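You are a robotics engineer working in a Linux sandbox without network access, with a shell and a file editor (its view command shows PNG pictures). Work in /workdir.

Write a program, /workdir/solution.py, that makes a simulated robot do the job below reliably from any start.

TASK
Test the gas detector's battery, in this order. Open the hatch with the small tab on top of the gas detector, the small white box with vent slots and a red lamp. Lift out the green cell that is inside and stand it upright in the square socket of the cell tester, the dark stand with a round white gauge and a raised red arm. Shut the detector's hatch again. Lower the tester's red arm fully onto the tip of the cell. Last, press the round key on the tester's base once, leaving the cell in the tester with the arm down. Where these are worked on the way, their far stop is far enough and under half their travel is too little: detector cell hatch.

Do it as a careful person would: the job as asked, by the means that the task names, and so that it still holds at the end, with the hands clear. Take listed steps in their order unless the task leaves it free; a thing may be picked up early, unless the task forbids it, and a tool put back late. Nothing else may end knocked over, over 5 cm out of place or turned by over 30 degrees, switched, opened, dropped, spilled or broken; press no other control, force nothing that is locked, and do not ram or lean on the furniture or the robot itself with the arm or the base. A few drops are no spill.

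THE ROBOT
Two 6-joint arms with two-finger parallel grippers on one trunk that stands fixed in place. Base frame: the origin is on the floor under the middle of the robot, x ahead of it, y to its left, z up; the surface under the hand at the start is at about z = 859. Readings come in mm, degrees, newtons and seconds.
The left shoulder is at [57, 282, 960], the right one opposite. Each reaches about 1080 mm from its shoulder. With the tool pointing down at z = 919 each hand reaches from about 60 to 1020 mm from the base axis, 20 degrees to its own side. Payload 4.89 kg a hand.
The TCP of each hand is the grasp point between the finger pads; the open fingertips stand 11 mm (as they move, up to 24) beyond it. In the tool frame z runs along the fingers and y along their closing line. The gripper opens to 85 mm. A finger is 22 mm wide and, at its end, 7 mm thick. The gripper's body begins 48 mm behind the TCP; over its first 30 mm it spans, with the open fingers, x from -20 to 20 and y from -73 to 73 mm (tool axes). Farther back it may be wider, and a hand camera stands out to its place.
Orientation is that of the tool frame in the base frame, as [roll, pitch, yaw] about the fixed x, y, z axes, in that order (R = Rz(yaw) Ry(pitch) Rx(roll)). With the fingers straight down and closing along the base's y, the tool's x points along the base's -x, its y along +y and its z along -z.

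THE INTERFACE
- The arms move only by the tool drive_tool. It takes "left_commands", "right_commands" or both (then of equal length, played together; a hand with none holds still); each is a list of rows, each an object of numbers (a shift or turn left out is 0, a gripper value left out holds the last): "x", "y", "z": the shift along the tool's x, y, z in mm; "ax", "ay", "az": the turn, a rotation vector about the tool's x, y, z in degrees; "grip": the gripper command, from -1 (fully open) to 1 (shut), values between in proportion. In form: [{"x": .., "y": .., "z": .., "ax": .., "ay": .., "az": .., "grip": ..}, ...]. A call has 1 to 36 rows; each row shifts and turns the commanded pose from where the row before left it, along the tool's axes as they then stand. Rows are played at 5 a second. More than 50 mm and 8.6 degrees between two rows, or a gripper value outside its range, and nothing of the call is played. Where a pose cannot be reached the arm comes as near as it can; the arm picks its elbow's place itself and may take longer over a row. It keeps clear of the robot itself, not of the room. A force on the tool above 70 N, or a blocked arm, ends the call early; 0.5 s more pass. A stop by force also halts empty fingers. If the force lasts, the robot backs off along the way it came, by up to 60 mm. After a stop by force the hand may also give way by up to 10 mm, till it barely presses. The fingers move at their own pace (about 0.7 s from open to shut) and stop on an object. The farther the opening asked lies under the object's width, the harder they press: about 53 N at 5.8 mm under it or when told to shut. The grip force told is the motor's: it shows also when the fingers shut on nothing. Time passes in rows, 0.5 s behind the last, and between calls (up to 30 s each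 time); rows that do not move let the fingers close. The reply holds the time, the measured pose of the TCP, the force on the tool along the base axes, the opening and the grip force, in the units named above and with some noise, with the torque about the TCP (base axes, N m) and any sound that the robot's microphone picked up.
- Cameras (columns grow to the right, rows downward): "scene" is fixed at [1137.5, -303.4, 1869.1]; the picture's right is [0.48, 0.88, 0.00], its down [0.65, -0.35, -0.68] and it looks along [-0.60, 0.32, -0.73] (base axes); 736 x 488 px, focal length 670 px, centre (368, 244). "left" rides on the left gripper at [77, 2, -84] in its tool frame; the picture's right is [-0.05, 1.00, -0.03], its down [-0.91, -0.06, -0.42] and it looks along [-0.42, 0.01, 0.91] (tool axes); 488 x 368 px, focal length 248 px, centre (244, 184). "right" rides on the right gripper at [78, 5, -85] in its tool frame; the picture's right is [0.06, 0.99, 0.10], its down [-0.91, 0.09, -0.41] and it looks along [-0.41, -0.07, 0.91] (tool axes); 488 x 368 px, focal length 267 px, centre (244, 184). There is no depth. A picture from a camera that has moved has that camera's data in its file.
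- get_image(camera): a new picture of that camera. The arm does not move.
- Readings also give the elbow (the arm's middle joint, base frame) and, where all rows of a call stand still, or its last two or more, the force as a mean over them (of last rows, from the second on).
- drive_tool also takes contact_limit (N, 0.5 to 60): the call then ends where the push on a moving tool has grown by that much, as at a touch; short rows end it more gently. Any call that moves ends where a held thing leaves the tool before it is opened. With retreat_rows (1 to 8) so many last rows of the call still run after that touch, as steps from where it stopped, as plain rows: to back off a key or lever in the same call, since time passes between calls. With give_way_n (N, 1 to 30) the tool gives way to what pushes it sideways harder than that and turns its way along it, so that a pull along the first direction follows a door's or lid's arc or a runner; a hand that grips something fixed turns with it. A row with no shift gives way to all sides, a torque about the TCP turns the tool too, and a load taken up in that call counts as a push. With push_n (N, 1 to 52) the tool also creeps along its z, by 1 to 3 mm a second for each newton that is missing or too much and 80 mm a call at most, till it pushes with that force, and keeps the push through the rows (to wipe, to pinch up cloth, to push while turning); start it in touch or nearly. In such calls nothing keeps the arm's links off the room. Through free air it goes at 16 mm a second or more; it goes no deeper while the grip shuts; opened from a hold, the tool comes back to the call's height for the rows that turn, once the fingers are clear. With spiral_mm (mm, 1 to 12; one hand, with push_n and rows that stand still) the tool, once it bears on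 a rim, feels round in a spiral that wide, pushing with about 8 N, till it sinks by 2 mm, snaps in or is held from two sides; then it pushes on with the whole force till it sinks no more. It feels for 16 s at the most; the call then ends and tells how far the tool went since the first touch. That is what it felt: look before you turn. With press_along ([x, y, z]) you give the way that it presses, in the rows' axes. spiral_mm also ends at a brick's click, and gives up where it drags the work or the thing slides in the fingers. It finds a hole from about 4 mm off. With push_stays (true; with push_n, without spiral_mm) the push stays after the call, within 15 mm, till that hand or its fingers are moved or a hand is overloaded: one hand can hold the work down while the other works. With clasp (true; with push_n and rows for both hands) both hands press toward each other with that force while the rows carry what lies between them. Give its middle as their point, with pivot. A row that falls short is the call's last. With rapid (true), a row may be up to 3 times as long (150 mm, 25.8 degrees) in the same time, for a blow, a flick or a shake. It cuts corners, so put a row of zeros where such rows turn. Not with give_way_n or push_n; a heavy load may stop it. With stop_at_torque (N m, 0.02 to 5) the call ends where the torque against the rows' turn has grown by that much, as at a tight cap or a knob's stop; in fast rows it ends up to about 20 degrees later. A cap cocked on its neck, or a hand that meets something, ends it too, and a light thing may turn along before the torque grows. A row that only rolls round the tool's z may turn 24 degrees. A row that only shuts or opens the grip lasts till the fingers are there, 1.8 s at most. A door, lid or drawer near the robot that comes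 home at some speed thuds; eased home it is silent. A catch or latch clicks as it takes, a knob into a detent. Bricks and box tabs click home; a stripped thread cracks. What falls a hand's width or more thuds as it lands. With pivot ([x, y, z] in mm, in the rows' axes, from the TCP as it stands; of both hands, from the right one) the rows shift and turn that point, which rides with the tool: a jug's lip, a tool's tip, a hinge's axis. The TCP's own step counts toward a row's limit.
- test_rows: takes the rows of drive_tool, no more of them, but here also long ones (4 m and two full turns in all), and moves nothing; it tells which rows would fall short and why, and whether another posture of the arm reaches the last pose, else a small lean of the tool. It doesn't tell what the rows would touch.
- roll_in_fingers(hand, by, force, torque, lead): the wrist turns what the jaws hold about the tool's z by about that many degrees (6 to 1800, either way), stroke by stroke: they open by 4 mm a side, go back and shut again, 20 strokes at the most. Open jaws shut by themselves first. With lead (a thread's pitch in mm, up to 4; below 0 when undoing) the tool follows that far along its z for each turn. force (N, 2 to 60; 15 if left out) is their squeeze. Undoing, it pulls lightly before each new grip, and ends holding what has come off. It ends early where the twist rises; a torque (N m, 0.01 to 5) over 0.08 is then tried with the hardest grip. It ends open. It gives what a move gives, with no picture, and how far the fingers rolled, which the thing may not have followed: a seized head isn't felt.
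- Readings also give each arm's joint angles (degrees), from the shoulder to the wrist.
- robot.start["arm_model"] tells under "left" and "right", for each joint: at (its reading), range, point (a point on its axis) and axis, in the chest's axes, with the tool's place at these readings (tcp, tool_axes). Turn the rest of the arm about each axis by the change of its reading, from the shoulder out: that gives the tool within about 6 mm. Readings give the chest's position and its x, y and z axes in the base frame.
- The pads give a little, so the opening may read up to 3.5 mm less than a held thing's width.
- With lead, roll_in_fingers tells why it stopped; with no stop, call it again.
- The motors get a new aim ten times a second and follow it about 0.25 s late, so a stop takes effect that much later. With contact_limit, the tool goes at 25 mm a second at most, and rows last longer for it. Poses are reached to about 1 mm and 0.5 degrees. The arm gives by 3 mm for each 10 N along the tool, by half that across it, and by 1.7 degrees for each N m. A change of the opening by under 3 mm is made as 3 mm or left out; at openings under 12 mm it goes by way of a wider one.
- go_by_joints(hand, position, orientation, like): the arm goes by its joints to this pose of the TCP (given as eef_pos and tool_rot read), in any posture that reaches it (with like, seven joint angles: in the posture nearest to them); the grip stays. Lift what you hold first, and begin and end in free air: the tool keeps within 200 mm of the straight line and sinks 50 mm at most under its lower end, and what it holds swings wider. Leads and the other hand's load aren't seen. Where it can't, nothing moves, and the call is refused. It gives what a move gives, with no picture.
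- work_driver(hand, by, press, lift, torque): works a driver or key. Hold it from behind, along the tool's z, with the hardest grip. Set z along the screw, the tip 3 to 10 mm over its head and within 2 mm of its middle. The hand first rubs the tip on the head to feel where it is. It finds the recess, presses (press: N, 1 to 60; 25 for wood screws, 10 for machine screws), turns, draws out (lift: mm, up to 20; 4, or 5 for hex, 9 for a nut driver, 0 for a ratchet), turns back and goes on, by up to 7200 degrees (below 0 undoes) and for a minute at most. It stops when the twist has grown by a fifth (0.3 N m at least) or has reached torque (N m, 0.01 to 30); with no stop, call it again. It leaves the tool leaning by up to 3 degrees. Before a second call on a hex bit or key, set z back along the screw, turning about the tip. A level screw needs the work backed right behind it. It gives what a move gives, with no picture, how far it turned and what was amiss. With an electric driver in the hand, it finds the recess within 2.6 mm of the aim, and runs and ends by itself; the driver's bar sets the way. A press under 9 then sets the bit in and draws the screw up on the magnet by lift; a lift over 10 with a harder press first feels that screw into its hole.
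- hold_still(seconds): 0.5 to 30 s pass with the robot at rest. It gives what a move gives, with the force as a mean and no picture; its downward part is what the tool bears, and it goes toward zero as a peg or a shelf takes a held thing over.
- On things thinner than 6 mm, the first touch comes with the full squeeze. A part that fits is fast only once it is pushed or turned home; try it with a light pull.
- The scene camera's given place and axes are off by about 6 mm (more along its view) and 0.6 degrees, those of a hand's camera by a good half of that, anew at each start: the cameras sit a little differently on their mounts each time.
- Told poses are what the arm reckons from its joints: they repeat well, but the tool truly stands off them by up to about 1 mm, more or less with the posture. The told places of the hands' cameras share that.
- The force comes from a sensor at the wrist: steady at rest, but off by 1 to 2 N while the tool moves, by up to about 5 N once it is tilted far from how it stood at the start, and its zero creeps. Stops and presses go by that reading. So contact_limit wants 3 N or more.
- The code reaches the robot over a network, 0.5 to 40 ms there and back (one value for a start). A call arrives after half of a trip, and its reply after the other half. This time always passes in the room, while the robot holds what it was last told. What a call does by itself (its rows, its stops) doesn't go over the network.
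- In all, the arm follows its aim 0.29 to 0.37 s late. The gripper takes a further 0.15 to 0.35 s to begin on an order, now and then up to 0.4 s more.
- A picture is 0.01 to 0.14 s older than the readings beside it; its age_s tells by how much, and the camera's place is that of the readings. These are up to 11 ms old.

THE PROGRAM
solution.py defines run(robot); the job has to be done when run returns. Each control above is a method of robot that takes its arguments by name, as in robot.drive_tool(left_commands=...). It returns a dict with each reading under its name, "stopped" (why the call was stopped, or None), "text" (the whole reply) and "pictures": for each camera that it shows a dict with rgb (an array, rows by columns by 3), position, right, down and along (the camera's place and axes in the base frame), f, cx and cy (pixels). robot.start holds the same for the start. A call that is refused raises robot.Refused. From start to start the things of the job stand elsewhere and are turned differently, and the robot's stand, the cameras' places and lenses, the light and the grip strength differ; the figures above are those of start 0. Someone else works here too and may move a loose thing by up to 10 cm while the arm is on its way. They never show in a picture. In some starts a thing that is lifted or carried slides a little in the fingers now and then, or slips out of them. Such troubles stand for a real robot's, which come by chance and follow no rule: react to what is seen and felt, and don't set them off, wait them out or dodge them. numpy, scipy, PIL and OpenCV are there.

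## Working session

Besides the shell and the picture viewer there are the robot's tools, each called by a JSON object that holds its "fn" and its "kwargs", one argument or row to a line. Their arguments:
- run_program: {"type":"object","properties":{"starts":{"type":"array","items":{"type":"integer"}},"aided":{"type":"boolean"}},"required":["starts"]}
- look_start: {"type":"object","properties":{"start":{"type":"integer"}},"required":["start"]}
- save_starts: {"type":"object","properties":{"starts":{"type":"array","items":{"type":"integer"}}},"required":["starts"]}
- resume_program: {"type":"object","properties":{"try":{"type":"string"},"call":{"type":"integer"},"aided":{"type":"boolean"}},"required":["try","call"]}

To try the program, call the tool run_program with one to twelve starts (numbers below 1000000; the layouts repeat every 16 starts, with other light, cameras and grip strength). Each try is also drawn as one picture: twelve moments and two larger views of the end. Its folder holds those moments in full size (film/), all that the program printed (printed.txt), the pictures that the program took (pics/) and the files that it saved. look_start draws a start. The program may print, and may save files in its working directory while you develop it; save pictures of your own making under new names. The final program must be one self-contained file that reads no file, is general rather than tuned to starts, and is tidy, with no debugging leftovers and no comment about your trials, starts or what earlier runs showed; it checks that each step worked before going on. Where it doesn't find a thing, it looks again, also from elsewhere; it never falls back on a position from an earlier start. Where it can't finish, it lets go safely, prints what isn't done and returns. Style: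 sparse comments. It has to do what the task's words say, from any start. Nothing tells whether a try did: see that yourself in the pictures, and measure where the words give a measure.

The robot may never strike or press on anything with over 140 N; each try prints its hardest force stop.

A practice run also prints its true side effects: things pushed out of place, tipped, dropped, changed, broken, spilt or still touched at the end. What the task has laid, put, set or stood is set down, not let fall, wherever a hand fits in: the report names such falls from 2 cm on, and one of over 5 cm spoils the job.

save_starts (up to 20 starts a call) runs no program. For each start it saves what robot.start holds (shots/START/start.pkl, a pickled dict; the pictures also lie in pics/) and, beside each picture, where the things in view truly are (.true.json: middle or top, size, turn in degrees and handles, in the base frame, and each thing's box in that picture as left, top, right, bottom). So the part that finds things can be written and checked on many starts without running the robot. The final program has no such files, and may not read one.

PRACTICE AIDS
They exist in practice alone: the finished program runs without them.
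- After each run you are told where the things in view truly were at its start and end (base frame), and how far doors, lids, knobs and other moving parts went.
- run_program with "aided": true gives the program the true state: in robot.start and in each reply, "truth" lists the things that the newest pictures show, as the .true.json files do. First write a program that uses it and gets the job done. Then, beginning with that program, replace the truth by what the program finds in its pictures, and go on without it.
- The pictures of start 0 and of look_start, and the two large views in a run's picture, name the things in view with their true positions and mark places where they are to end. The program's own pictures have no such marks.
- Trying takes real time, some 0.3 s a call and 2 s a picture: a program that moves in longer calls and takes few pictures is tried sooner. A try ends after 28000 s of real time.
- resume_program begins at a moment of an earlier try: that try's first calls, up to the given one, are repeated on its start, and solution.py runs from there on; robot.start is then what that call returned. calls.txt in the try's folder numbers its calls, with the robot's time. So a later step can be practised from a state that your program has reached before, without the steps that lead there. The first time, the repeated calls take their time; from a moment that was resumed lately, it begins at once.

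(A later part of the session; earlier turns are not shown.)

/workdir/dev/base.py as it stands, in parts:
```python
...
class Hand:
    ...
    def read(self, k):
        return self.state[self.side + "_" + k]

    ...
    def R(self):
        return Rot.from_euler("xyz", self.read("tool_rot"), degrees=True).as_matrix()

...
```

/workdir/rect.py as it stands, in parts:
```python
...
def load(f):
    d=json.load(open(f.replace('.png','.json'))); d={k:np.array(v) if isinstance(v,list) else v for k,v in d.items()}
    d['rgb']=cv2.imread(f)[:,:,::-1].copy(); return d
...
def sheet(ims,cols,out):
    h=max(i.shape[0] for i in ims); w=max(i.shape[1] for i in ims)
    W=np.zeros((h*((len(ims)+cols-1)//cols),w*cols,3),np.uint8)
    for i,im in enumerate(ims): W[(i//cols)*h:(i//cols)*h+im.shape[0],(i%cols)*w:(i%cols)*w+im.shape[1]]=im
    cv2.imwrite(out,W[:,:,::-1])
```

View /workdir/pics/a.png

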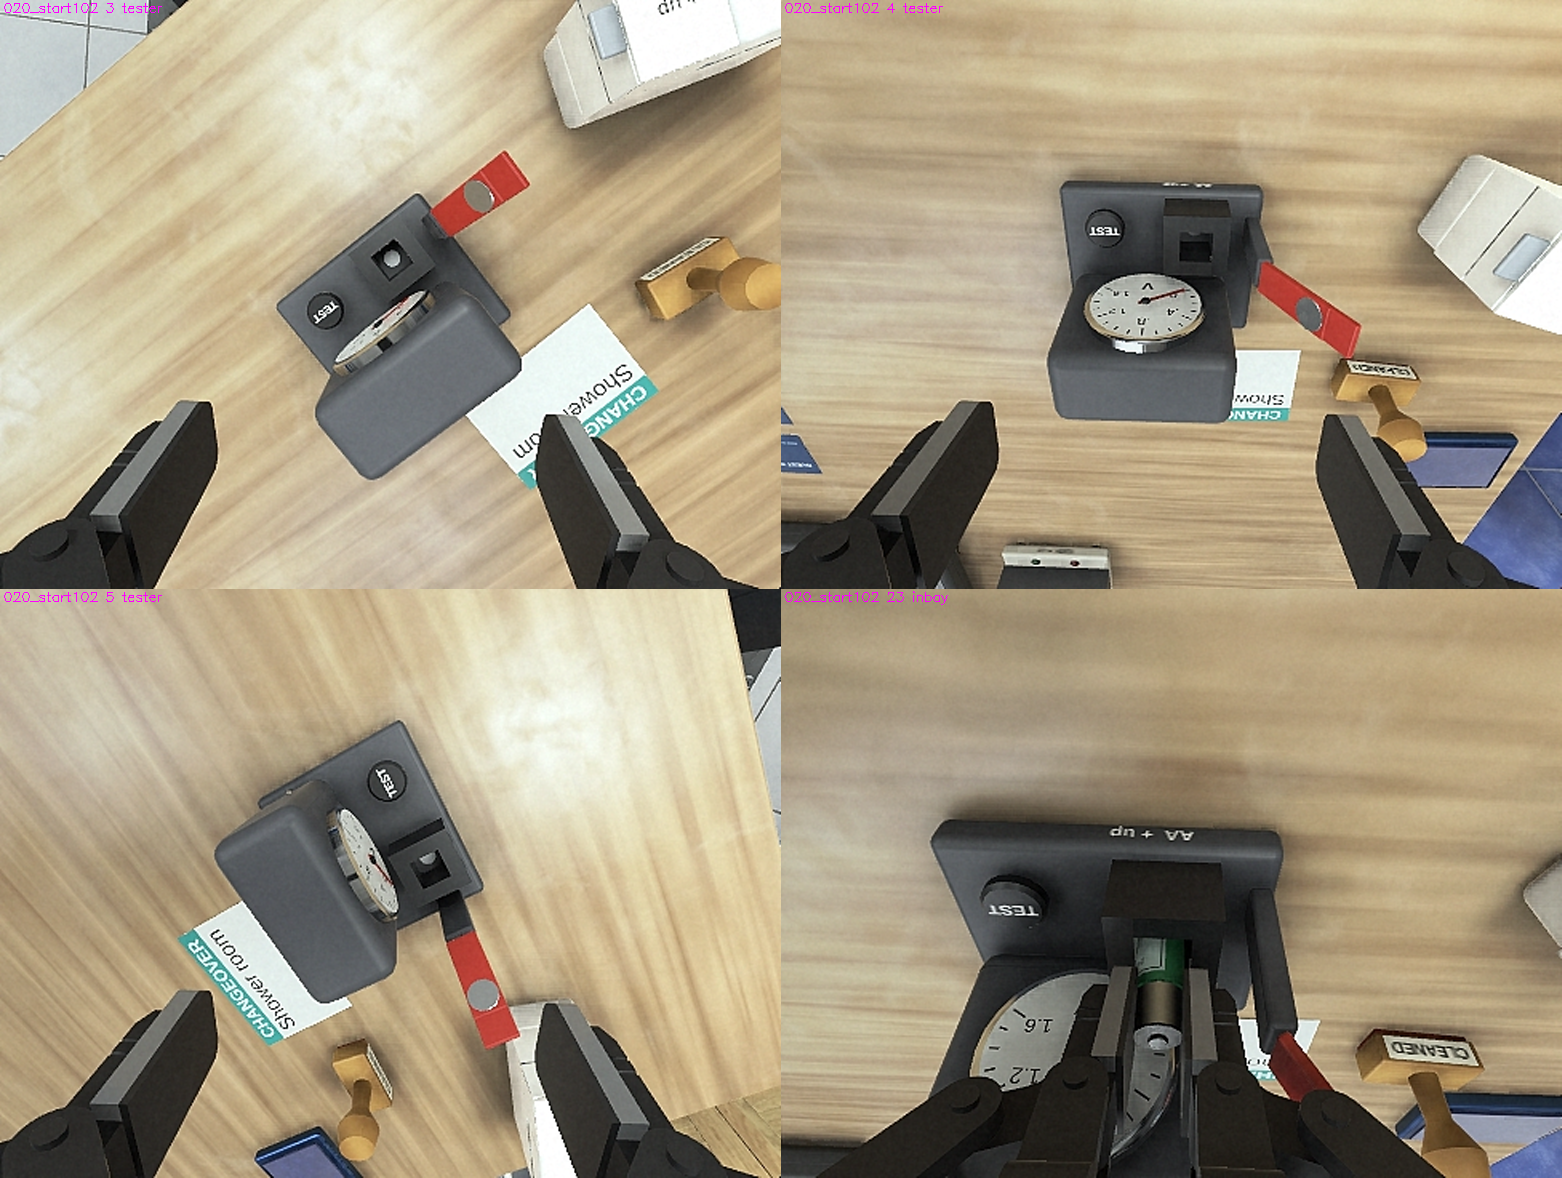

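```bash
cd /workdir && mkdir -p src && cat > src/a_geom.py <<'EOF'
"""Tests the gas detector's cell: the left hand steadies the detector, the right one looks and works."""
from collections import namedtuple

import cv2
import numpy as np
from scipy.spatial.transform import Rotation

X, Y, UP = np.eye(3)


class Trouble(Exception):
    """A step could not be done."""


# ---------------------------------------------------------------- geometry

def unit(v):
    v = np.asarray(v, float)
    return v / np.maximum(np.linalg.norm(v, axis=-1, keepdims=True), 1e-9)


def spin(vector):
    return cv2.Rodrigues(np.radians(np.asarray(vector, float)))[0]


def turn(axis, degrees):
    return spin(unit(axis) * degrees)


def lean(side, degrees):
    """Tool axes with the fingers down, the camera toward `side` and the wrist tilted that way."""
    return turn(np.cross(UP, side), degrees) @ np.column_stack([side, np.cross(side, UP), -UP])


Part = namedtuple("Part", "centre axes half bevel round")


def box(x0, x1, y0, y1, z0, z1, bevel=0.0):
    low, high = np.array([x0, y0, z0], float), np.array([x1, y1, z1], float)
    return Part((low + high) / 2, np.eye(3), np.abs(high - low) / 2, bevel, False)


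def rod(centre, axis, radius, length):
    side = unit(np.cross(axis, X if abs(axis[0]) < 0.8 else Y))
    axes = np.column_stack([side, np.cross(axis, side), axis])
    return Part(np.array(centre, float), axes, np.array([radius, radius, length / 2]), 0.0, True)


def moved(parts, origin, axes, scale=1.0):
    return [Part(origin + scale * axes @ p.centre, axes @ p.axes, scale * p.half, scale * p.bevel, p.round)
            for p in parts]


def hidden(points, eye, parts):
    """Which of the points lie behind one of the parts, seen from the eye."""
    out = np.zeros(len(points), bool)
    for part in parts:
        half = np.maximum(part.half - 0.3 * part.bevel - 0.3, 0.05)
        start = (eye - part.centre) @ part.axes
        ray = (points - eye) @ part.axes + 1e-9
        a, b = (-half - start) / ray, (half - start) / ray
        near, far = np.minimum(a, b).max(1), np.maximum(a, b).min(1)
        if part.round:
            square = (ray[:, :2] ** 2).sum(1)
            middle = -ray[:, :2] @ start[:2] / square
            reach = np.sqrt(np.maximum(middle ** 2 - (start[:2] @ start[:2] - half[0] ** 2) / square, 0))
            near, far = np.maximum(near, middle - reach), np.minimum(far, middle + reach)
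        out |= (near < far) & (near < 1) & (far > 0)
    return out


def outline(part, eye, spacing):
    """Points on a part's sharp edges and silhouettes, and their directions, in its own axes."""
    eye, half, bevel = (eye - part.centre) @ part.axes, part.half, part.bevel
    points, ways = [np.zeros((0, 3))], [np.zeros((0, 3))]

    def line(middle, way, reach):
        count = max(1, round(2 * reach / spacing))
        points.append(middle + np.outer((np.arange(count) + 0.5) / count * 2 - 1, way * reach))
        ways.append(np.tile(way, (count, 1)))

    if part.round:
        angles = np.linspace(0, 2 * np.pi, max(8, round(2 * np.pi * half[0] / spacing)), endpoint=False)
        ring = np.column_stack([np.cos(angles), np.sin(angles), 0 * angles])
        for end in (1, -1)[:1 + (half[2] > 2)]:
            points.append(ring * half[0] + end * np.sign(eye[2]) * half[2] * UP)
            ways.append(np.cross(UP, ring))
        if half[2] > 2:
            angle = np.degrees(np.arccos(min(1, half[0] / np.hypot(*eye[:2]))))
            for sign in (1, -1):
                line(turn(UP, sign * angle) @ unit(eye * [1, 1, 0]) * half[0], UP, half[2])
    else:
        for i, j, k in ((0, 1, 2), (1, 2, 0), (2, 0, 1)):
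            for signs in ((1, 1), (1, -1), (-1, 1), (-1, -1)):
                middle = np.zeros(3)
                middle[[j, k]] = signs * (half[[j, k]] - bevel)
                facing = (eye - middle)[[j, k]] * signs - bevel
                if facing.max() > 0 and (bevel == 0 or facing.min() < 0):
                    middle[[j, k]] += bevel * unit(np.abs(facing[::-1])) * signs
                    line(middle, np.eye(3)[i], half[i] - bevel)
    return np.concatenate(points), np.concatenate(ways)


def gap(points, parts):
    """The least distance from the points to the parts, below zero inside one."""
    least = np.inf
    for part in parts:
        local = np.abs((points - part.centre) @ part.axes)
        if part.round:
            local[:, 0], local[:, 1] = np.hypot(local[:, 0], local[:, 1]), 0
        over = local - part.half + part.bevel
        distance = np.linalg.norm(np.maximum(over, 0), axis=1) + np.minimum(over.max(1), 0) - part.bevel
        least = min(least, distance.min())
    return least

EOF
cat > dev/cal.py <<'EOF'
import sys,pickle,glob
sys.path.insert(0,'/workdir')
exec(open('/workdir/src/a_geom.py').read())
from rect import sheet
G=dict(
 base=['b',-56,56,-47.5,47.5,0,14,4], house=['b',-31,51,3,45,14,95,8], block=['b',-35.5,-2.5,-42.5,-9.5,14,38,0], hole=['b',-27.5,-10.5,-34.5,-17.5,37.9,38.1,0],
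 key=['r',31,-26,17.5,10,6,UP], gauge=['r',10,-5,58,28,2,Y], post=['b',-54,-46,-33,-19,14,68,0],
 arm=['b',-50,6,-33,-19,64.4,68.4,0], disc=['r',-19,-26,64,6,1,UP],
 dbase=['b',-55,55,-25,25,0,26,4], dmid=['b',-55,55,-25,25,26,56,0], dtop=['b',-55,11.5,-25,25,56,84,4], dkey=['r',-22,0,88.5,11,5,UP], lamp=['r',0,-26,38,4,1,Y],
 hatch=['b',12.5,55,-25,25,56.5,84,0], tab=['b',55,65,-10,10,78,82,0],
 pad=['b',-11,11,0,6.5,-37.5,-3,0], tip=['b',-8,8,0,6.5,-3,0,0])
def mk(g): return box(*g[1:]) if g[0]=='b' else rod(g[1:4],g[6],g[4],g[5])
def hinge(parts,piv,a):
    Q=turn(-Y,a); piv=np.array(piv,float); return moved(parts,piv-Q@piv,Q)
def pose(t): return np.array(t['centre'][:2]+[t['foot_top_z'][0],t['yaw']])
def tester(G,p,s,a): return moved([mk(G[k]) for k in ('base','house','block','hole','key','gauge','post')]+hinge([mk(G['arm']),mk(G['disc'])],(-50,-26,66.4),a),p[:3],turn(UP,p[3]),s)
def detector(G,p,s,a): return moved([mk(G[k]) for k in ('dbase','dmid','dtop','dkey','lamp')]+hinge([mk(G['hatch']),mk(G['tab'])],(12,0,84),a),p[:3],turn(UP,p[3]),s)
def pads(G,w):
    h=w/2; tip=-33+np.sqrt(57.5**2-(h-5.6)**2); out=[]
    for sg in (1,-1):
        for k in ('pad','tip'):
            g=G[k]; out.append(box(g[1],g[2],sg*(h+g[3]),sg*(h+g[4]),tip+g[5],tip+g[6]))
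    return out
def cam(d,c=np.zeros(6)):
    p=d['pic']; R=d['R']
    return np.array(p['position'])+R@c[:3], spin(R@c[3:6])@np.column_stack([p['right'],p['down'],p['along']])
def proj(d,eye,A,P,c=None):
    q=(P-eye)@A; p=d['pic']; u=q[:,:2]/q[:,2:]
    if c is not None and len(c)>6: u=u*(1+c[6]/100+c[7]/100*(u**2).sum(1,keepdims=True))
    return u*p['f']+[p['cx']-.5,p['cy']-.5]
def draw(d,parts,c=np.zeros(6),k=3,crop=None):
    eye,A=cam(d,c); im=cv2.resize(d['pic']['rgb'],None,fx=k,fy=k,interpolation=cv2.INTER_CUBIC); U=[]
    for p in parts:
        P,_=outline(p,eye,2.5); P=p.centre+P@p.axes.T; P=P[~hidden(P,eye,parts)]
        for u in (proj(d,eye,A,P,c)+.5)*k-.5: cv2.circle(im,tuple((u*8).astype(int)),7,(255,0,255),-1,cv2.LINE_AA,3); U.append(u)
    if crop:
        m=((np.min(U,0)+np.max(U,0))/2).astype(int); a=np.maximum(m-crop//2,0); im=im[a[1]:a[1]+crop,a[0]:a[0]+crop]
    return im
if __name__=='__main__':
    D=pickle.load(open('runs/020_start102/data.pkl','rb')); ims=[]
    for i in (3,4,5,6,7,16):
        d=D[i]; T=d['truth']; s=T['cell tester']['size'][0]/112
        ims.append(draw(d,tester(G,pose(T['cell tester']),s,T['tester contact arm']['now']) if i<6 else detector(G,pose(T['gas detector']),s,T['detector cell hatch']['now']),k=2.5,crop=540))
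    sheet(ims,3,'pics/a.png')
EOF
python dev/cal.py
```

```text
(no output)
```

View /workdir/pics/a.png

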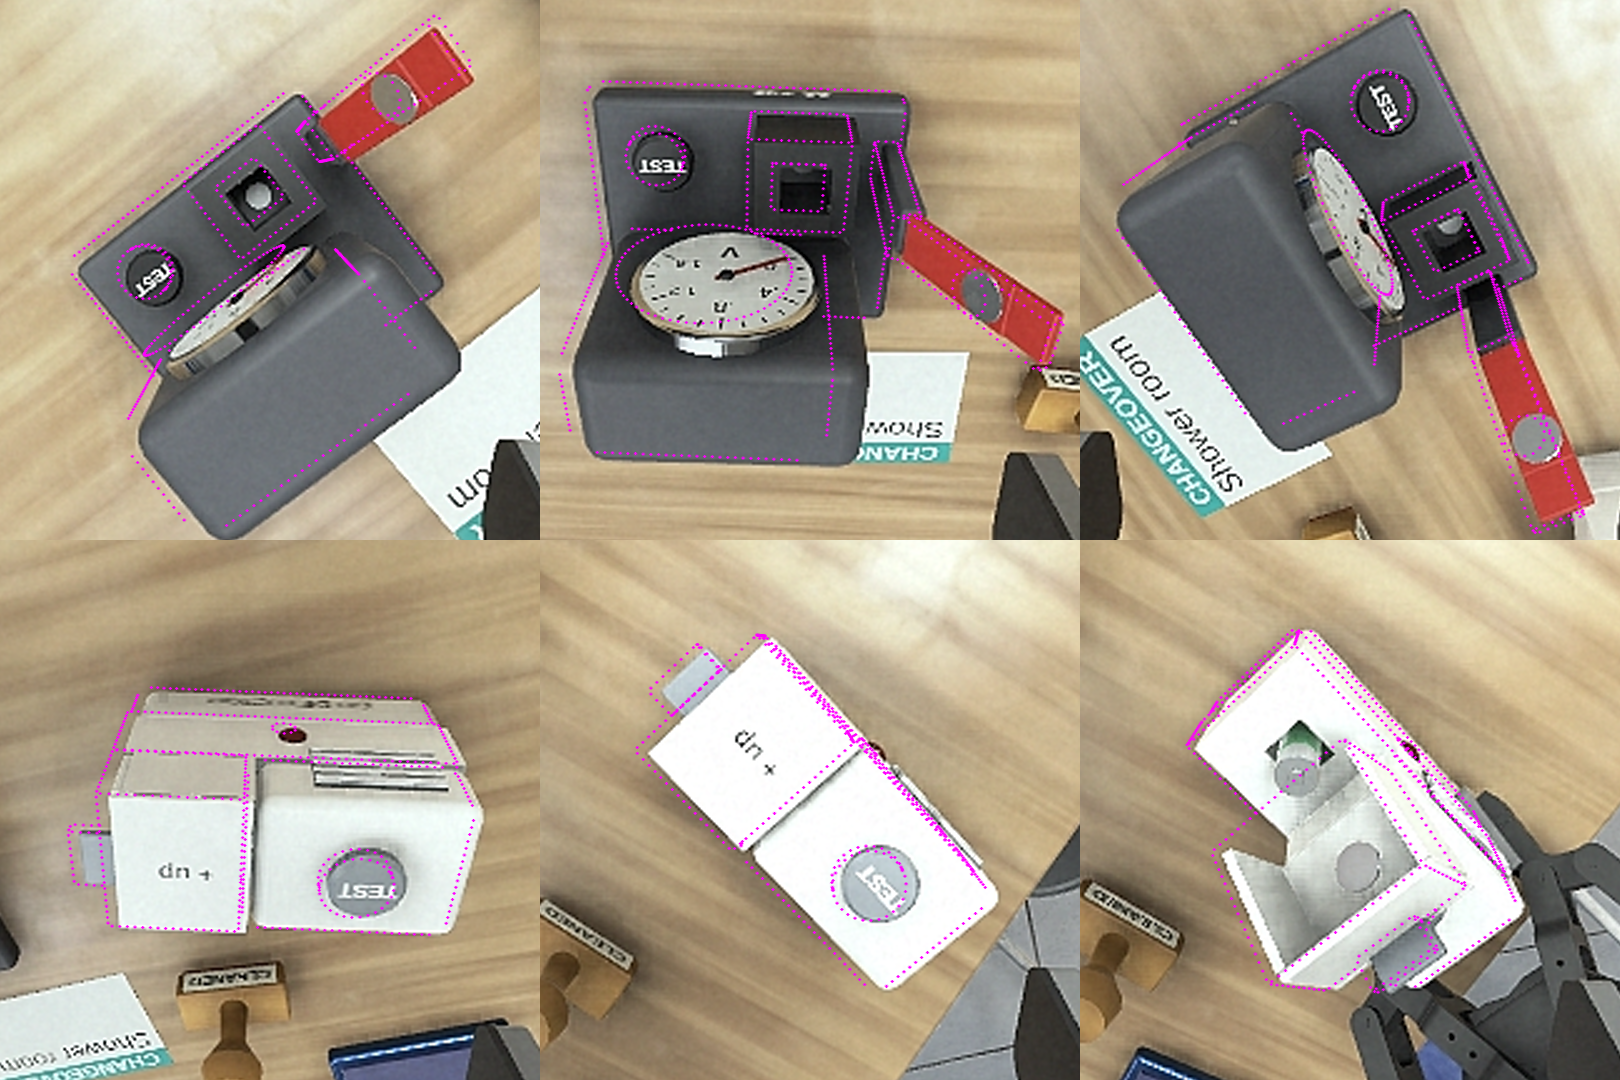

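```bash
cd /workdir && cat > dev/cal2.py <<'EOF'
exec(open('/workdir/dev/cal.py').read().split("if __name__")[0])
import copy,os
G['house']=['b',-39,50,5,46,14,95,8]; G['gauge']=['r',5,-3,58,29,2,Y]; G['lamp']=['r',0,-26,41,4,1,Y]
if os.path.exists('dev/G.pkl'): G,LOC=pickle.load(open('dev/G.pkl','rb'))
else: LOC={}
exec(sys.argv[2] if len(sys.argv)>2 else '')
keys=[(k,i) for k,g in G.items() for i in range(1,7 if g[0]=='b' else 6)]+[(k,7) for k,g in G.items() if g[0]=='b' and g[7]>0]
g0=np.array([G[k][i] for k,i in keys],float)
def toG(g):
    H={k:list(v) for k,v in G.items()}
    for (k,i),v in zip(keys,g): H[k][i]=v
    return H
def search(im,U,N,r):
    t=np.arange(-r-1,r+1.1,.5); T=N[:,::-1]*[1,-1]; pr=0
    for o in (-1.5,0,1.5):
        m=(U[:,None]+o*T[:,None]+t[None,:,None]*N[:,None]).astype(np.float32); pr=pr+cv2.remap(im,m,None,cv2.INTER_CUBIC,borderMode=cv2.BORDER_REPLICATE)/3
    g=np.linalg.norm(pr[:,2:]-pr[:,:-2],axis=2); t=t[2:-2]
    a,b,c=g[:,:-2],g[:,1:-1],g[:,2:]
    sc=np.where((b>=a)&(b>c),b/(b+25)*np.exp(-.5*(t/(.7*r))**2),0); i=sc.argmax(1); k=np.arange(len(U))
    a,b,c=a[k,i],b[k,i],c[k,i]
    return t[i]+np.clip(.25*(a-c)/np.minimum(a-2*b+c,-1e-6),-.3,.3), b*b/(b*b+15**2)*(sc.max(1)>0)
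runs=[]
for f in sorted(glob.glob('runs/020_*/data.pkl')):
    D=pickle.load(open(f,'rb')); T=D[8]['truth']
    s=(T['cell tester']['size'][0]+T['cell tester']['size'][1]+T['gas detector']['size'][0]+T['gas detector']['size'][2])/(112+95+110+84)
    p1,p2=pose(T['cell tester']),pose(T['gas detector']); z=(T['cell tester']['centre'][2]-47.5*s+T['gas detector']['centre'][2]-42*s+p1[2])/3
    p3=pose(D[16]['truth']['gas detector']); p4=pose(D[36]['truth']['cell tester'])
    x=np.r_[np.zeros(8),s*100,z,p1[[0,1,3]],p2[[0,1,3]],p3[[0,1,3]],p4[[0,1,3]]]
    V=[D[i] for i in (3,4,5,6,7,8,16,17,36,37)]
    for d in V: d['im']=cv2.GaussianBlur(d['pic']['rgb'].astype(np.float32),(0,0),.6)
    runs.append(dict(name=f,V=V,x0=x,x=LOC.get(f,x).copy()))
sig=np.r_[4,4,4,.5,.5,.5,1e-3,1e-3,.15,.2,[.3]*12]
if 'LENS' in os.environ: sig[6:8]=2
def scene(H,x,d):
    T=d['truth']; s=x[8]/100; P=lambda i:np.array([x[i],x[i+1],x[9],x[i+2]])
    if d['tag'] in('tester','armdown'): parts=tester(H,P(10 if d['tag']=='tester' else 19),s,T['tester contact arm']['now'])
    else: parts=detector(H,P(13 if d['tag']=='detector' else 16),s,T['detector cell hatch']['now'])
    return parts+moved(pads(H,d['width']),d['p'],d['R'])
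g=g0.copy()
for r in eval(sys.argv[1]):
    n=len(g); S=np.zeros((n,n)); b=np.zeros(n); back=[]; Hs=[toG(g)]+[toG(g+e*.01) for e in np.eye(n)]; rs=[]
    for run in runs:
        x=run['x']; Js=[];Rs=[]
        for d in run['V']:
            eye,A=cam(d,x); parts=scene(Hs[0],x,d); loc=[];Ps=[];Ws=[]
            blind=moved([box(-14,14,sg*50,sg*75,-80,-28) for sg in(1,-1)]+[box(-20,20,sg*20,sg*75,-80,-33) for sg in(1,-1)],d['p'],d['R'])
            for p in parts:
                P,W=outline(p,eye,3); Q=p.centre+P@p.axes.T; u=proj(d,eye,A,Q,x); ok=~hidden(Q,eye,parts+blind)&(u>3).all(1)&(u<[484,364]).all(1)
                P=P[ok]; core=np.clip(P,-(p.half-p.bevel),p.half-p.bevel)
                loc.append((core/(p.half-p.bevel),(P-core)/max(p.bevel,1e-9))); Ps.append(Q[ok]); Ws.append(W[ok]@p.axes.T)
            def pix(H,x):
                e,B=cam(d,x); return proj(d,e,B,np.concatenate([p.centre+(u*(p.half-p.bevel)+v*p.bevel)@p.axes.T for p,(u,v) in zip(scene(H,x,d),loc)]),x)
            U=pix(Hs[0],x); Tn=proj(d,eye,A,np.concatenate(Ps)+np.concatenate(Ws),x)-U; N=unit(Tn)[:,::-1]*[1,-1]
            off,w=search(d['im'],U,N,r); w=np.sqrt(w/(1+(off/(r/3.5))**2)*np.minimum(np.linalg.norm(Tn,axis=1),1)); rs.append(off[w>.3])
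            J=[((pix(H,x)-U)*N).sum(1)*100 for H in Hs[1:]]+[((pix(Hs[0],x+e*.01)-U)*N).sum(1)*100 for e in np.eye(len(x))]
            Js.append(np.array(J).T*w[:,None]); Rs.append(off*w)
        J=np.concatenate(Js)/2;R=np.concatenate(Rs)/2; M=J.T@J; v=J.T@R
        M[n:,n:]+=np.diag(sig**-2.); v[n:]+=(run['x0']-x)/sig**2
        K=np.linalg.inv(M[n:,n:]); S+=M[:n,:n]-M[:n,n:]@K@M[n:,:n]; b+=v[:n]-M[:n,n:]@K@v[n:]; back.append((K,M[n:,:n],v[n:]))
    dg=np.linalg.solve(S+np.eye(n)*3,b); g+=dg
    for run,(K,M,v) in zip(runs,back): run['x']+=K@(v-M@dg)
    print(r,np.median(np.abs(np.concatenate(rs))).round(3),np.abs(dg).max().round(2),flush=True)
G=toG(g); pickle.dump((G,{r['name']:r['x'] for r in runs}),open('dev/G.pkl','wb'))
for k,v in G.items(): print(k,[round(float(a),1) for a in v[1:] if np.ndim(a)==0])
np.set_printoptions(precision=1,suppress=True,linewidth=200)
for r in runs: print(r['x']-r['x0'])
run=runs[1]; sheet([draw(d,scene(G,run['x'],d),run['x'],k=2.2)[150:,130:930] for d in [run['V'][i] for i in (1,2,3,6)]],2,'pics/a.png')
EOF
time python dev/cal2.py "(9,8,6,6,4,4,3,3,2,2,2)"
```

```text
9 1.741 2.05
8 0.868 1.59
6 0.556 0.91
6 0.455 0.87
4 0.4 1.33
4 0.378 1.54
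3 0.349 1.1
3 0.334 0.81
2 0.3 0.37
2 0.291 0.25
2 0.285 0.16
base [-55.0, 55.4, -46.8, 46.6, 1.1, 15.3, 3.3]
house [-38.1, 50.5, 2.8, 46.7, 18.7, 94.8, 7.2]
block [-35.2, -1.3, -44.8, -8.7, 19.6, 40.3, 0.0]
hole [-26.7, -11.0, -33.6, -17.6, 38.0, 38.8, 0.0]
key [31.6, -28.8, 17.3, 8.2, 3.3]
gauge [6.1, -2.9, 58.2, 28.0, 2.0]
post [-52.6, -46.3, -32.9, -17.7, 15.2, 67.6, 0.0]
arm [-52.4, 3.0, -33.2, -16.8, 66.5, 66.8, 0.0]
disc [-18.5, -25.5, 63.6, 7.4, 0.6]
dbase [-54.2, 54.7, -24.6, 24.9, 1.1, 26.0, 4.4]
dmid [-54.2, 55.2, -25.1, 25.1, 15.6, 56.6, 0.0]
dtop [-54.4, 13.3, -25.0, 25.1, 54.4, 84.8, 5.7]
dkey [-21.8, 0.3, 86.5, 12.5, 2.4]
lamp [0.0, -24.5, 39.8, 4.6, 0.4]
hatch [13.2, 54.8, -25.0, 25.0, 56.1, 84.0, 0.0]
tab [54.5, 65.7, -9.8, 10.1, 79.3, 79.6, 0.0]
pad [-10.9, 13.1, -0.2, 4.8, -38.5, 0.2, 0.0]
tip [-6.5, 7.2, -0.6, 6.5, -0.5, -0.5, 0.0]
[-0.8 -2.   2.8  0.2 -0.1 -0.   0.  -0.  -0.  -0.1 -0.3  0.2 -0.2 -0.1  0.1  0.2 -0.  -0.   0.1 -0.5  0.2  0.1]
[ 2.1  2.2  2.5  1.2 -0.5  0.7 -0.   0.  -0.3 -0.2 -0.1 -0.2  0.5 -0.4  0.3 -0.2 -0.  -0.3 -0.1 -0.1 -0.1  0.3]
[ 0.5 -1.4 -2.9 -0.   0.2  0.1 -0.   0.  -0.   0.1  0.3 -0.2 -0.   0.6  0.3  0.1  0.1 -0.1  0.1  0.1 -0.2  0. ]
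[ 0.9 -2.1  3.2 -0.1  0.  -0.4  0.  -0.  -0.  -0.1 -0.4 -0.4 -0.1  0.3  0.1 -0.   0.3 -0.4  0.2 -0.2 -0.4 -0. ]
[-3.8  0.8  4.4 -0.4 -0.2  0.2  0.   0.   0.   0.   0.5  0.2 -0.4  0.2  0.1 -0.1  0.1 -0.2 -0.1 -0.4  0.1 -0.1]
[ 1.3 -1.   3.   0.  -0.  -0.3  0.   0.   0.2  0.1 -0.3 -0.  -0.1  0.1  0.1  0.1 -0.3 -0.2 -0.2 -0.4 -0.2  0. ]
[ 1.4  1.   3.6 -0.5  0.3 -0.1  0.  -0.  -0.   0.   0.6  0.3 -0.3  0.   0.4 -0.2  0.4  0.3  0.1  0.6  0.1  0.1]
[ 0.8 -0.9  1.1  0.3 -0.2 -0.  -0.  -0.  -0.1 -0.2 -0.5  0.2 -0.2 -0.3 -0.1  0.2 -0.5  0.2 -0.1 -0.2  0.1 -0.1]
[ 3.2  1.3 -0.6  0.1 -0.   0.4 -0.   0.   0.   0.   0.2 -0.1 -0.1 -0.5 -0.1 -0.2  0.1  0.1  0.1 -0.2  0.2  0.1]
[ 0.4 -0.3  0.7 -0.1 -0.2  0.4 -0.   0.   0.  -0.  -0.2  0.3  0.  -0.   0.1 -0.1  0.1  0.2  0.   0.   0.5  0.1]
[-0.2  0.2 -1.6  0.2 -0.  -0.1  0.  -0.   0.3  0.2  0.2  0.  -0.   0.3 -0.5 -0.3 -0.1 -0.2 -0.1  0.3  0.  -0. ]
[ 3.5 -1.8 -2.  -0.4  0.1  0.2 -0.  -0.  -0.1  0.  -0.2 -0.3  0.1 -0.1 -0.   0.1 -0.   0.   0.   0.3 -0.3 -0.1]
real	1m19.057s
user	1m32.238s
sys	0m0.305s
```

View /workdir/pics/a.png

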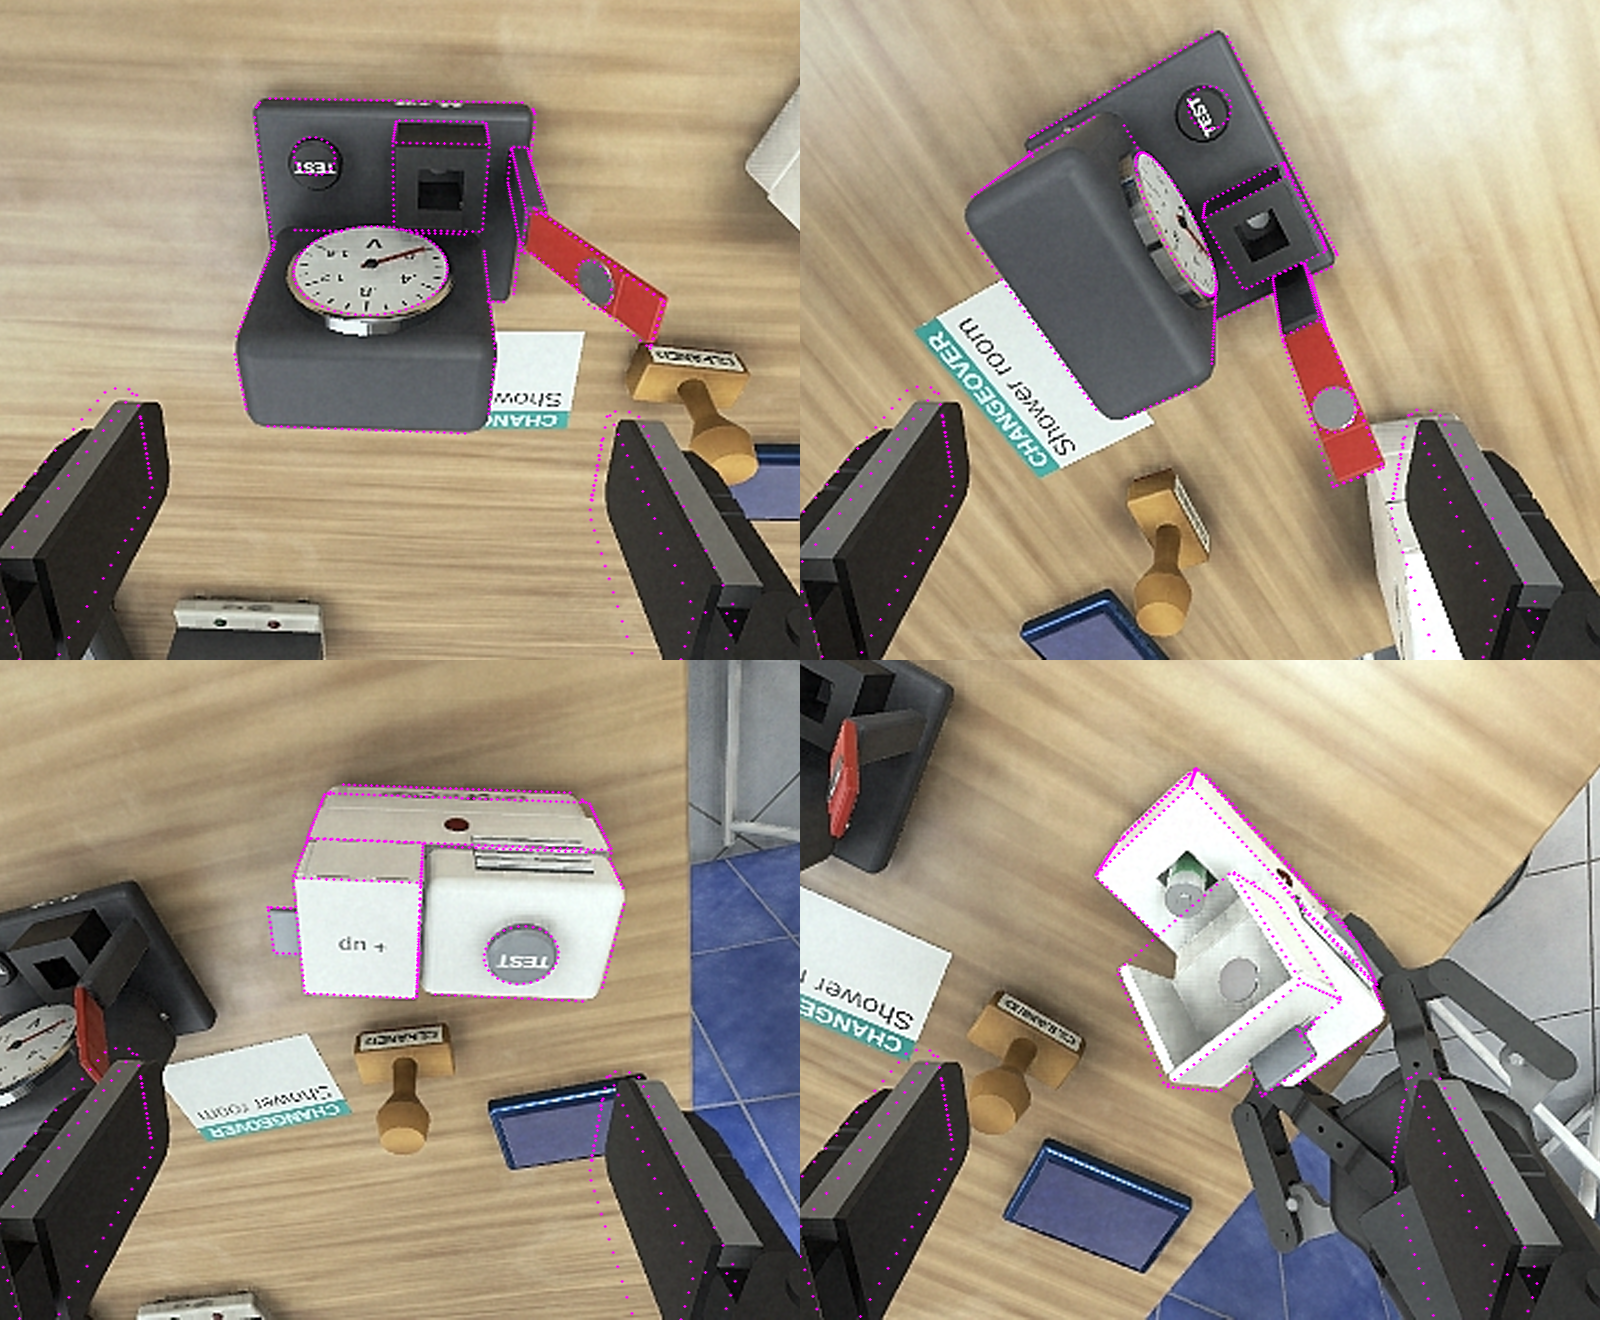

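```bash
cd /workdir && python - <<'EOF'
s=open('dev/cal2.py').read()
s=s.replace("rs.append(off[w>.3])","rs.append(off[w>.3])\n            if r>3: w[-sum(len(q) for q in Ps[-4:]):]=0")
s=s.replace("dg=np.linalg.solve(S+np.eye(n)*3,b)","dg=np.linalg.solve(S+np.diag([1e8 if k in FIX or (k,i) in FIX else 3 for k,i in keys]),b)")
open('dev/cal2.py','w').write(s)
EOF
time python dev/cal2.py "(9,6,4,4,3,3,2,2,2)" "
LOC={}
FIX={'key','hole','tab',('disc',3),('disc',5),('lamp',2),('lamp',5),('block',5),('block',6),('dmid',5),('dbase',6),('arm',5),('dkey',5),('gauge',5),('house',5)}
G['key']=['r',31,-26,19,11,3,UP]; G['block']=['b',-36,-2,-43,-9,14,39,0]; G['hole']=['b',-27,-11,-34,-18,38.9,39.1,0]; G['tab']=['b',55,65,-10,10,78,82,0]
G['arm']=['b',-52,3,-34,-18,65,68,0]; G['disc']=['r',-19,-26,64.4,7.4,1,UP]; G['lamp']=['r',0,-25.3,40,4.5,1,Y]; G['dmid'][5]=28; G['dbase'][6]=30; G['house'][5]=14;G['dkey']=['r',-22,0,88,12.5,3,UP]
G['pad']=['b',-11,11,0,6.5,-37.5,-3,0]; G['tip']=['b',-8,8,0,6.5,-3,0,0]
"
```

```text
9 1.728 1.45
6 0.816 0.4
4 0.492 0.45
4 0.419 0.53
3 0.354 0.63
3 0.328 1.31
2 0.286 0.44
2 0.271 0.32
2 0.264 0.31
base [-55.3, 55.6, -47.2, 46.9, 0.5, 14.4, 3.7]
house [-38.2, 50.6, 2.7, 46.7, 14.0, 94.6, 7.6]
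block [-35.6, -1.9, -42.8, -8.7, 14.0, 39.0, 0.0]
hole [-27.0, -11.0, -34.0, -18.0, 38.9, 39.1, 0.0]
key [31.0, -26.0, 19.0, 11.0, 3.0]
gauge [6.1, -3.1, 57.9, 28.0, 2.0]
post [-52.7, -46.4, -33.1, -17.9, 14.9, 67.4, 0.0]
arm [-52.4, 3.1, -33.3, -17.3, 65.0, 66.9, 0.0]
disc [-18.9, -25.3, 64.4, 7.4, 1.0]
dbase [-54.4, 54.9, -24.8, 24.8, 1.0, 30.0, 4.3]
dmid [-54.4, 55.4, -25.3, 25.0, 28.0, 56.6, 0.0]
dtop [-54.6, 13.3, -25.2, 25.1, 53.8, 84.6, 6.0]
dkey [-21.9, 0.3, 85.9, 12.5, 3.0]
lamp [0.2, -25.3, 41.2, 4.8, 1.0]
hatch [13.1, 54.8, -25.0, 25.0, 56.3, 83.8, 0.0]
tab [55.0, 65.0, -10.0, 10.0, 78.0, 82.0, 0.0]
pad [-12.9, 11.6, 0.8, 5.9, -37.3, -3.5, 0.0]
tip [-7.5, 8.9, -0.6, 7.0, -0.4, -0.4, 0.0]
[-0.9 -2.   2.8  0.1  0.  -0.  -0.  -0.  -0.  -0.1 -0.2  0.3 -0.1 -0.2  0.1  0.2  0.  -0.   0.1 -0.4  0.2  0.1]
[ 0.5 -4.3 -0.3 -0.3  0.1  0.3  0.   0.   0.1 -0.   0.1 -0.2  0.4 -0.4  0.1 -0.1 -0.  -0.4 -0.1  0.2 -0.2  0.2]
[ 0.5 -1.6 -2.9 -0.1  0.2  0.1 -0.   0.  -0.1  0.1  0.4 -0.2  0.1  0.6  0.3  0.1  0.2 -0.1  0.1  0.2 -0.2  0. ]
[ 0.8 -2.   3.2 -0.1  0.1 -0.4  0.   0.  -0.  -0.1 -0.3 -0.4  0.   0.2 -0.  -0.   0.3 -0.4  0.1 -0.1 -0.4 -0. ]
[-5.4  1.1  3.7 -0.1  0.3 -0.1  0.   0.   0.   0.1  0.8  0.3 -0.1  0.2  0.1  0.   0.2 -0.2 -0.  -0.2  0.1  0.1]
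[ 1.2 -1.   3.  -0.   0.  -0.3  0.   0.   0.1  0.1 -0.2 -0.  -0.   0.1 -0.   0.1 -0.3 -0.2 -0.3 -0.2 -0.2 -0. ]
[ 1.3  1.2  3.7 -0.4  0.4 -0.1 -0.  -0.  -0.1  0.   0.7  0.3 -0.2 -0.   0.3 -0.1  0.4  0.3  0.1  0.7  0.2  0.1]
[ 0.7 -1.   1.   0.2 -0.1 -0.1 -0.   0.  -0.1 -0.2 -0.4  0.1 -0.1 -0.3 -0.3  0.2 -0.5  0.1 -0.1 -0.2  0.1 -0.1]
[ 3.   1.4 -0.7  0.2  0.1  0.3 -0.  -0.  -0.  -0.   0.3 -0.1  0.  -0.5 -0.2 -0.1  0.1  0.1  0.1 -0.1  0.2  0.1]
[ 0.2 -0.3  0.6 -0.  -0.1  0.4 -0.   0.  -0.  -0.  -0.1  0.3  0.2 -0.1 -0.1 -0.1  0.1  0.2  0.   0.1  0.6  0.1]
[-0.3  0.2 -1.5  0.1  0.1 -0.   0.  -0.   0.2  0.2  0.3 -0.   0.1  0.3 -0.6 -0.3 -0.1 -0.2 -0.1  0.4 -0.  -0.1]
[ 4.3 -2.  -1.9 -0.5  0.   0.4 -0.  -0.  -0.1 -0.1 -0.2 -0.3  0.1 -0.1 -0.1  0.  -0.  -0.  -0.   0.3 -0.3 -0.2]
real	1m3.156s
user	1m14.152s
sys	0m0.220s
```

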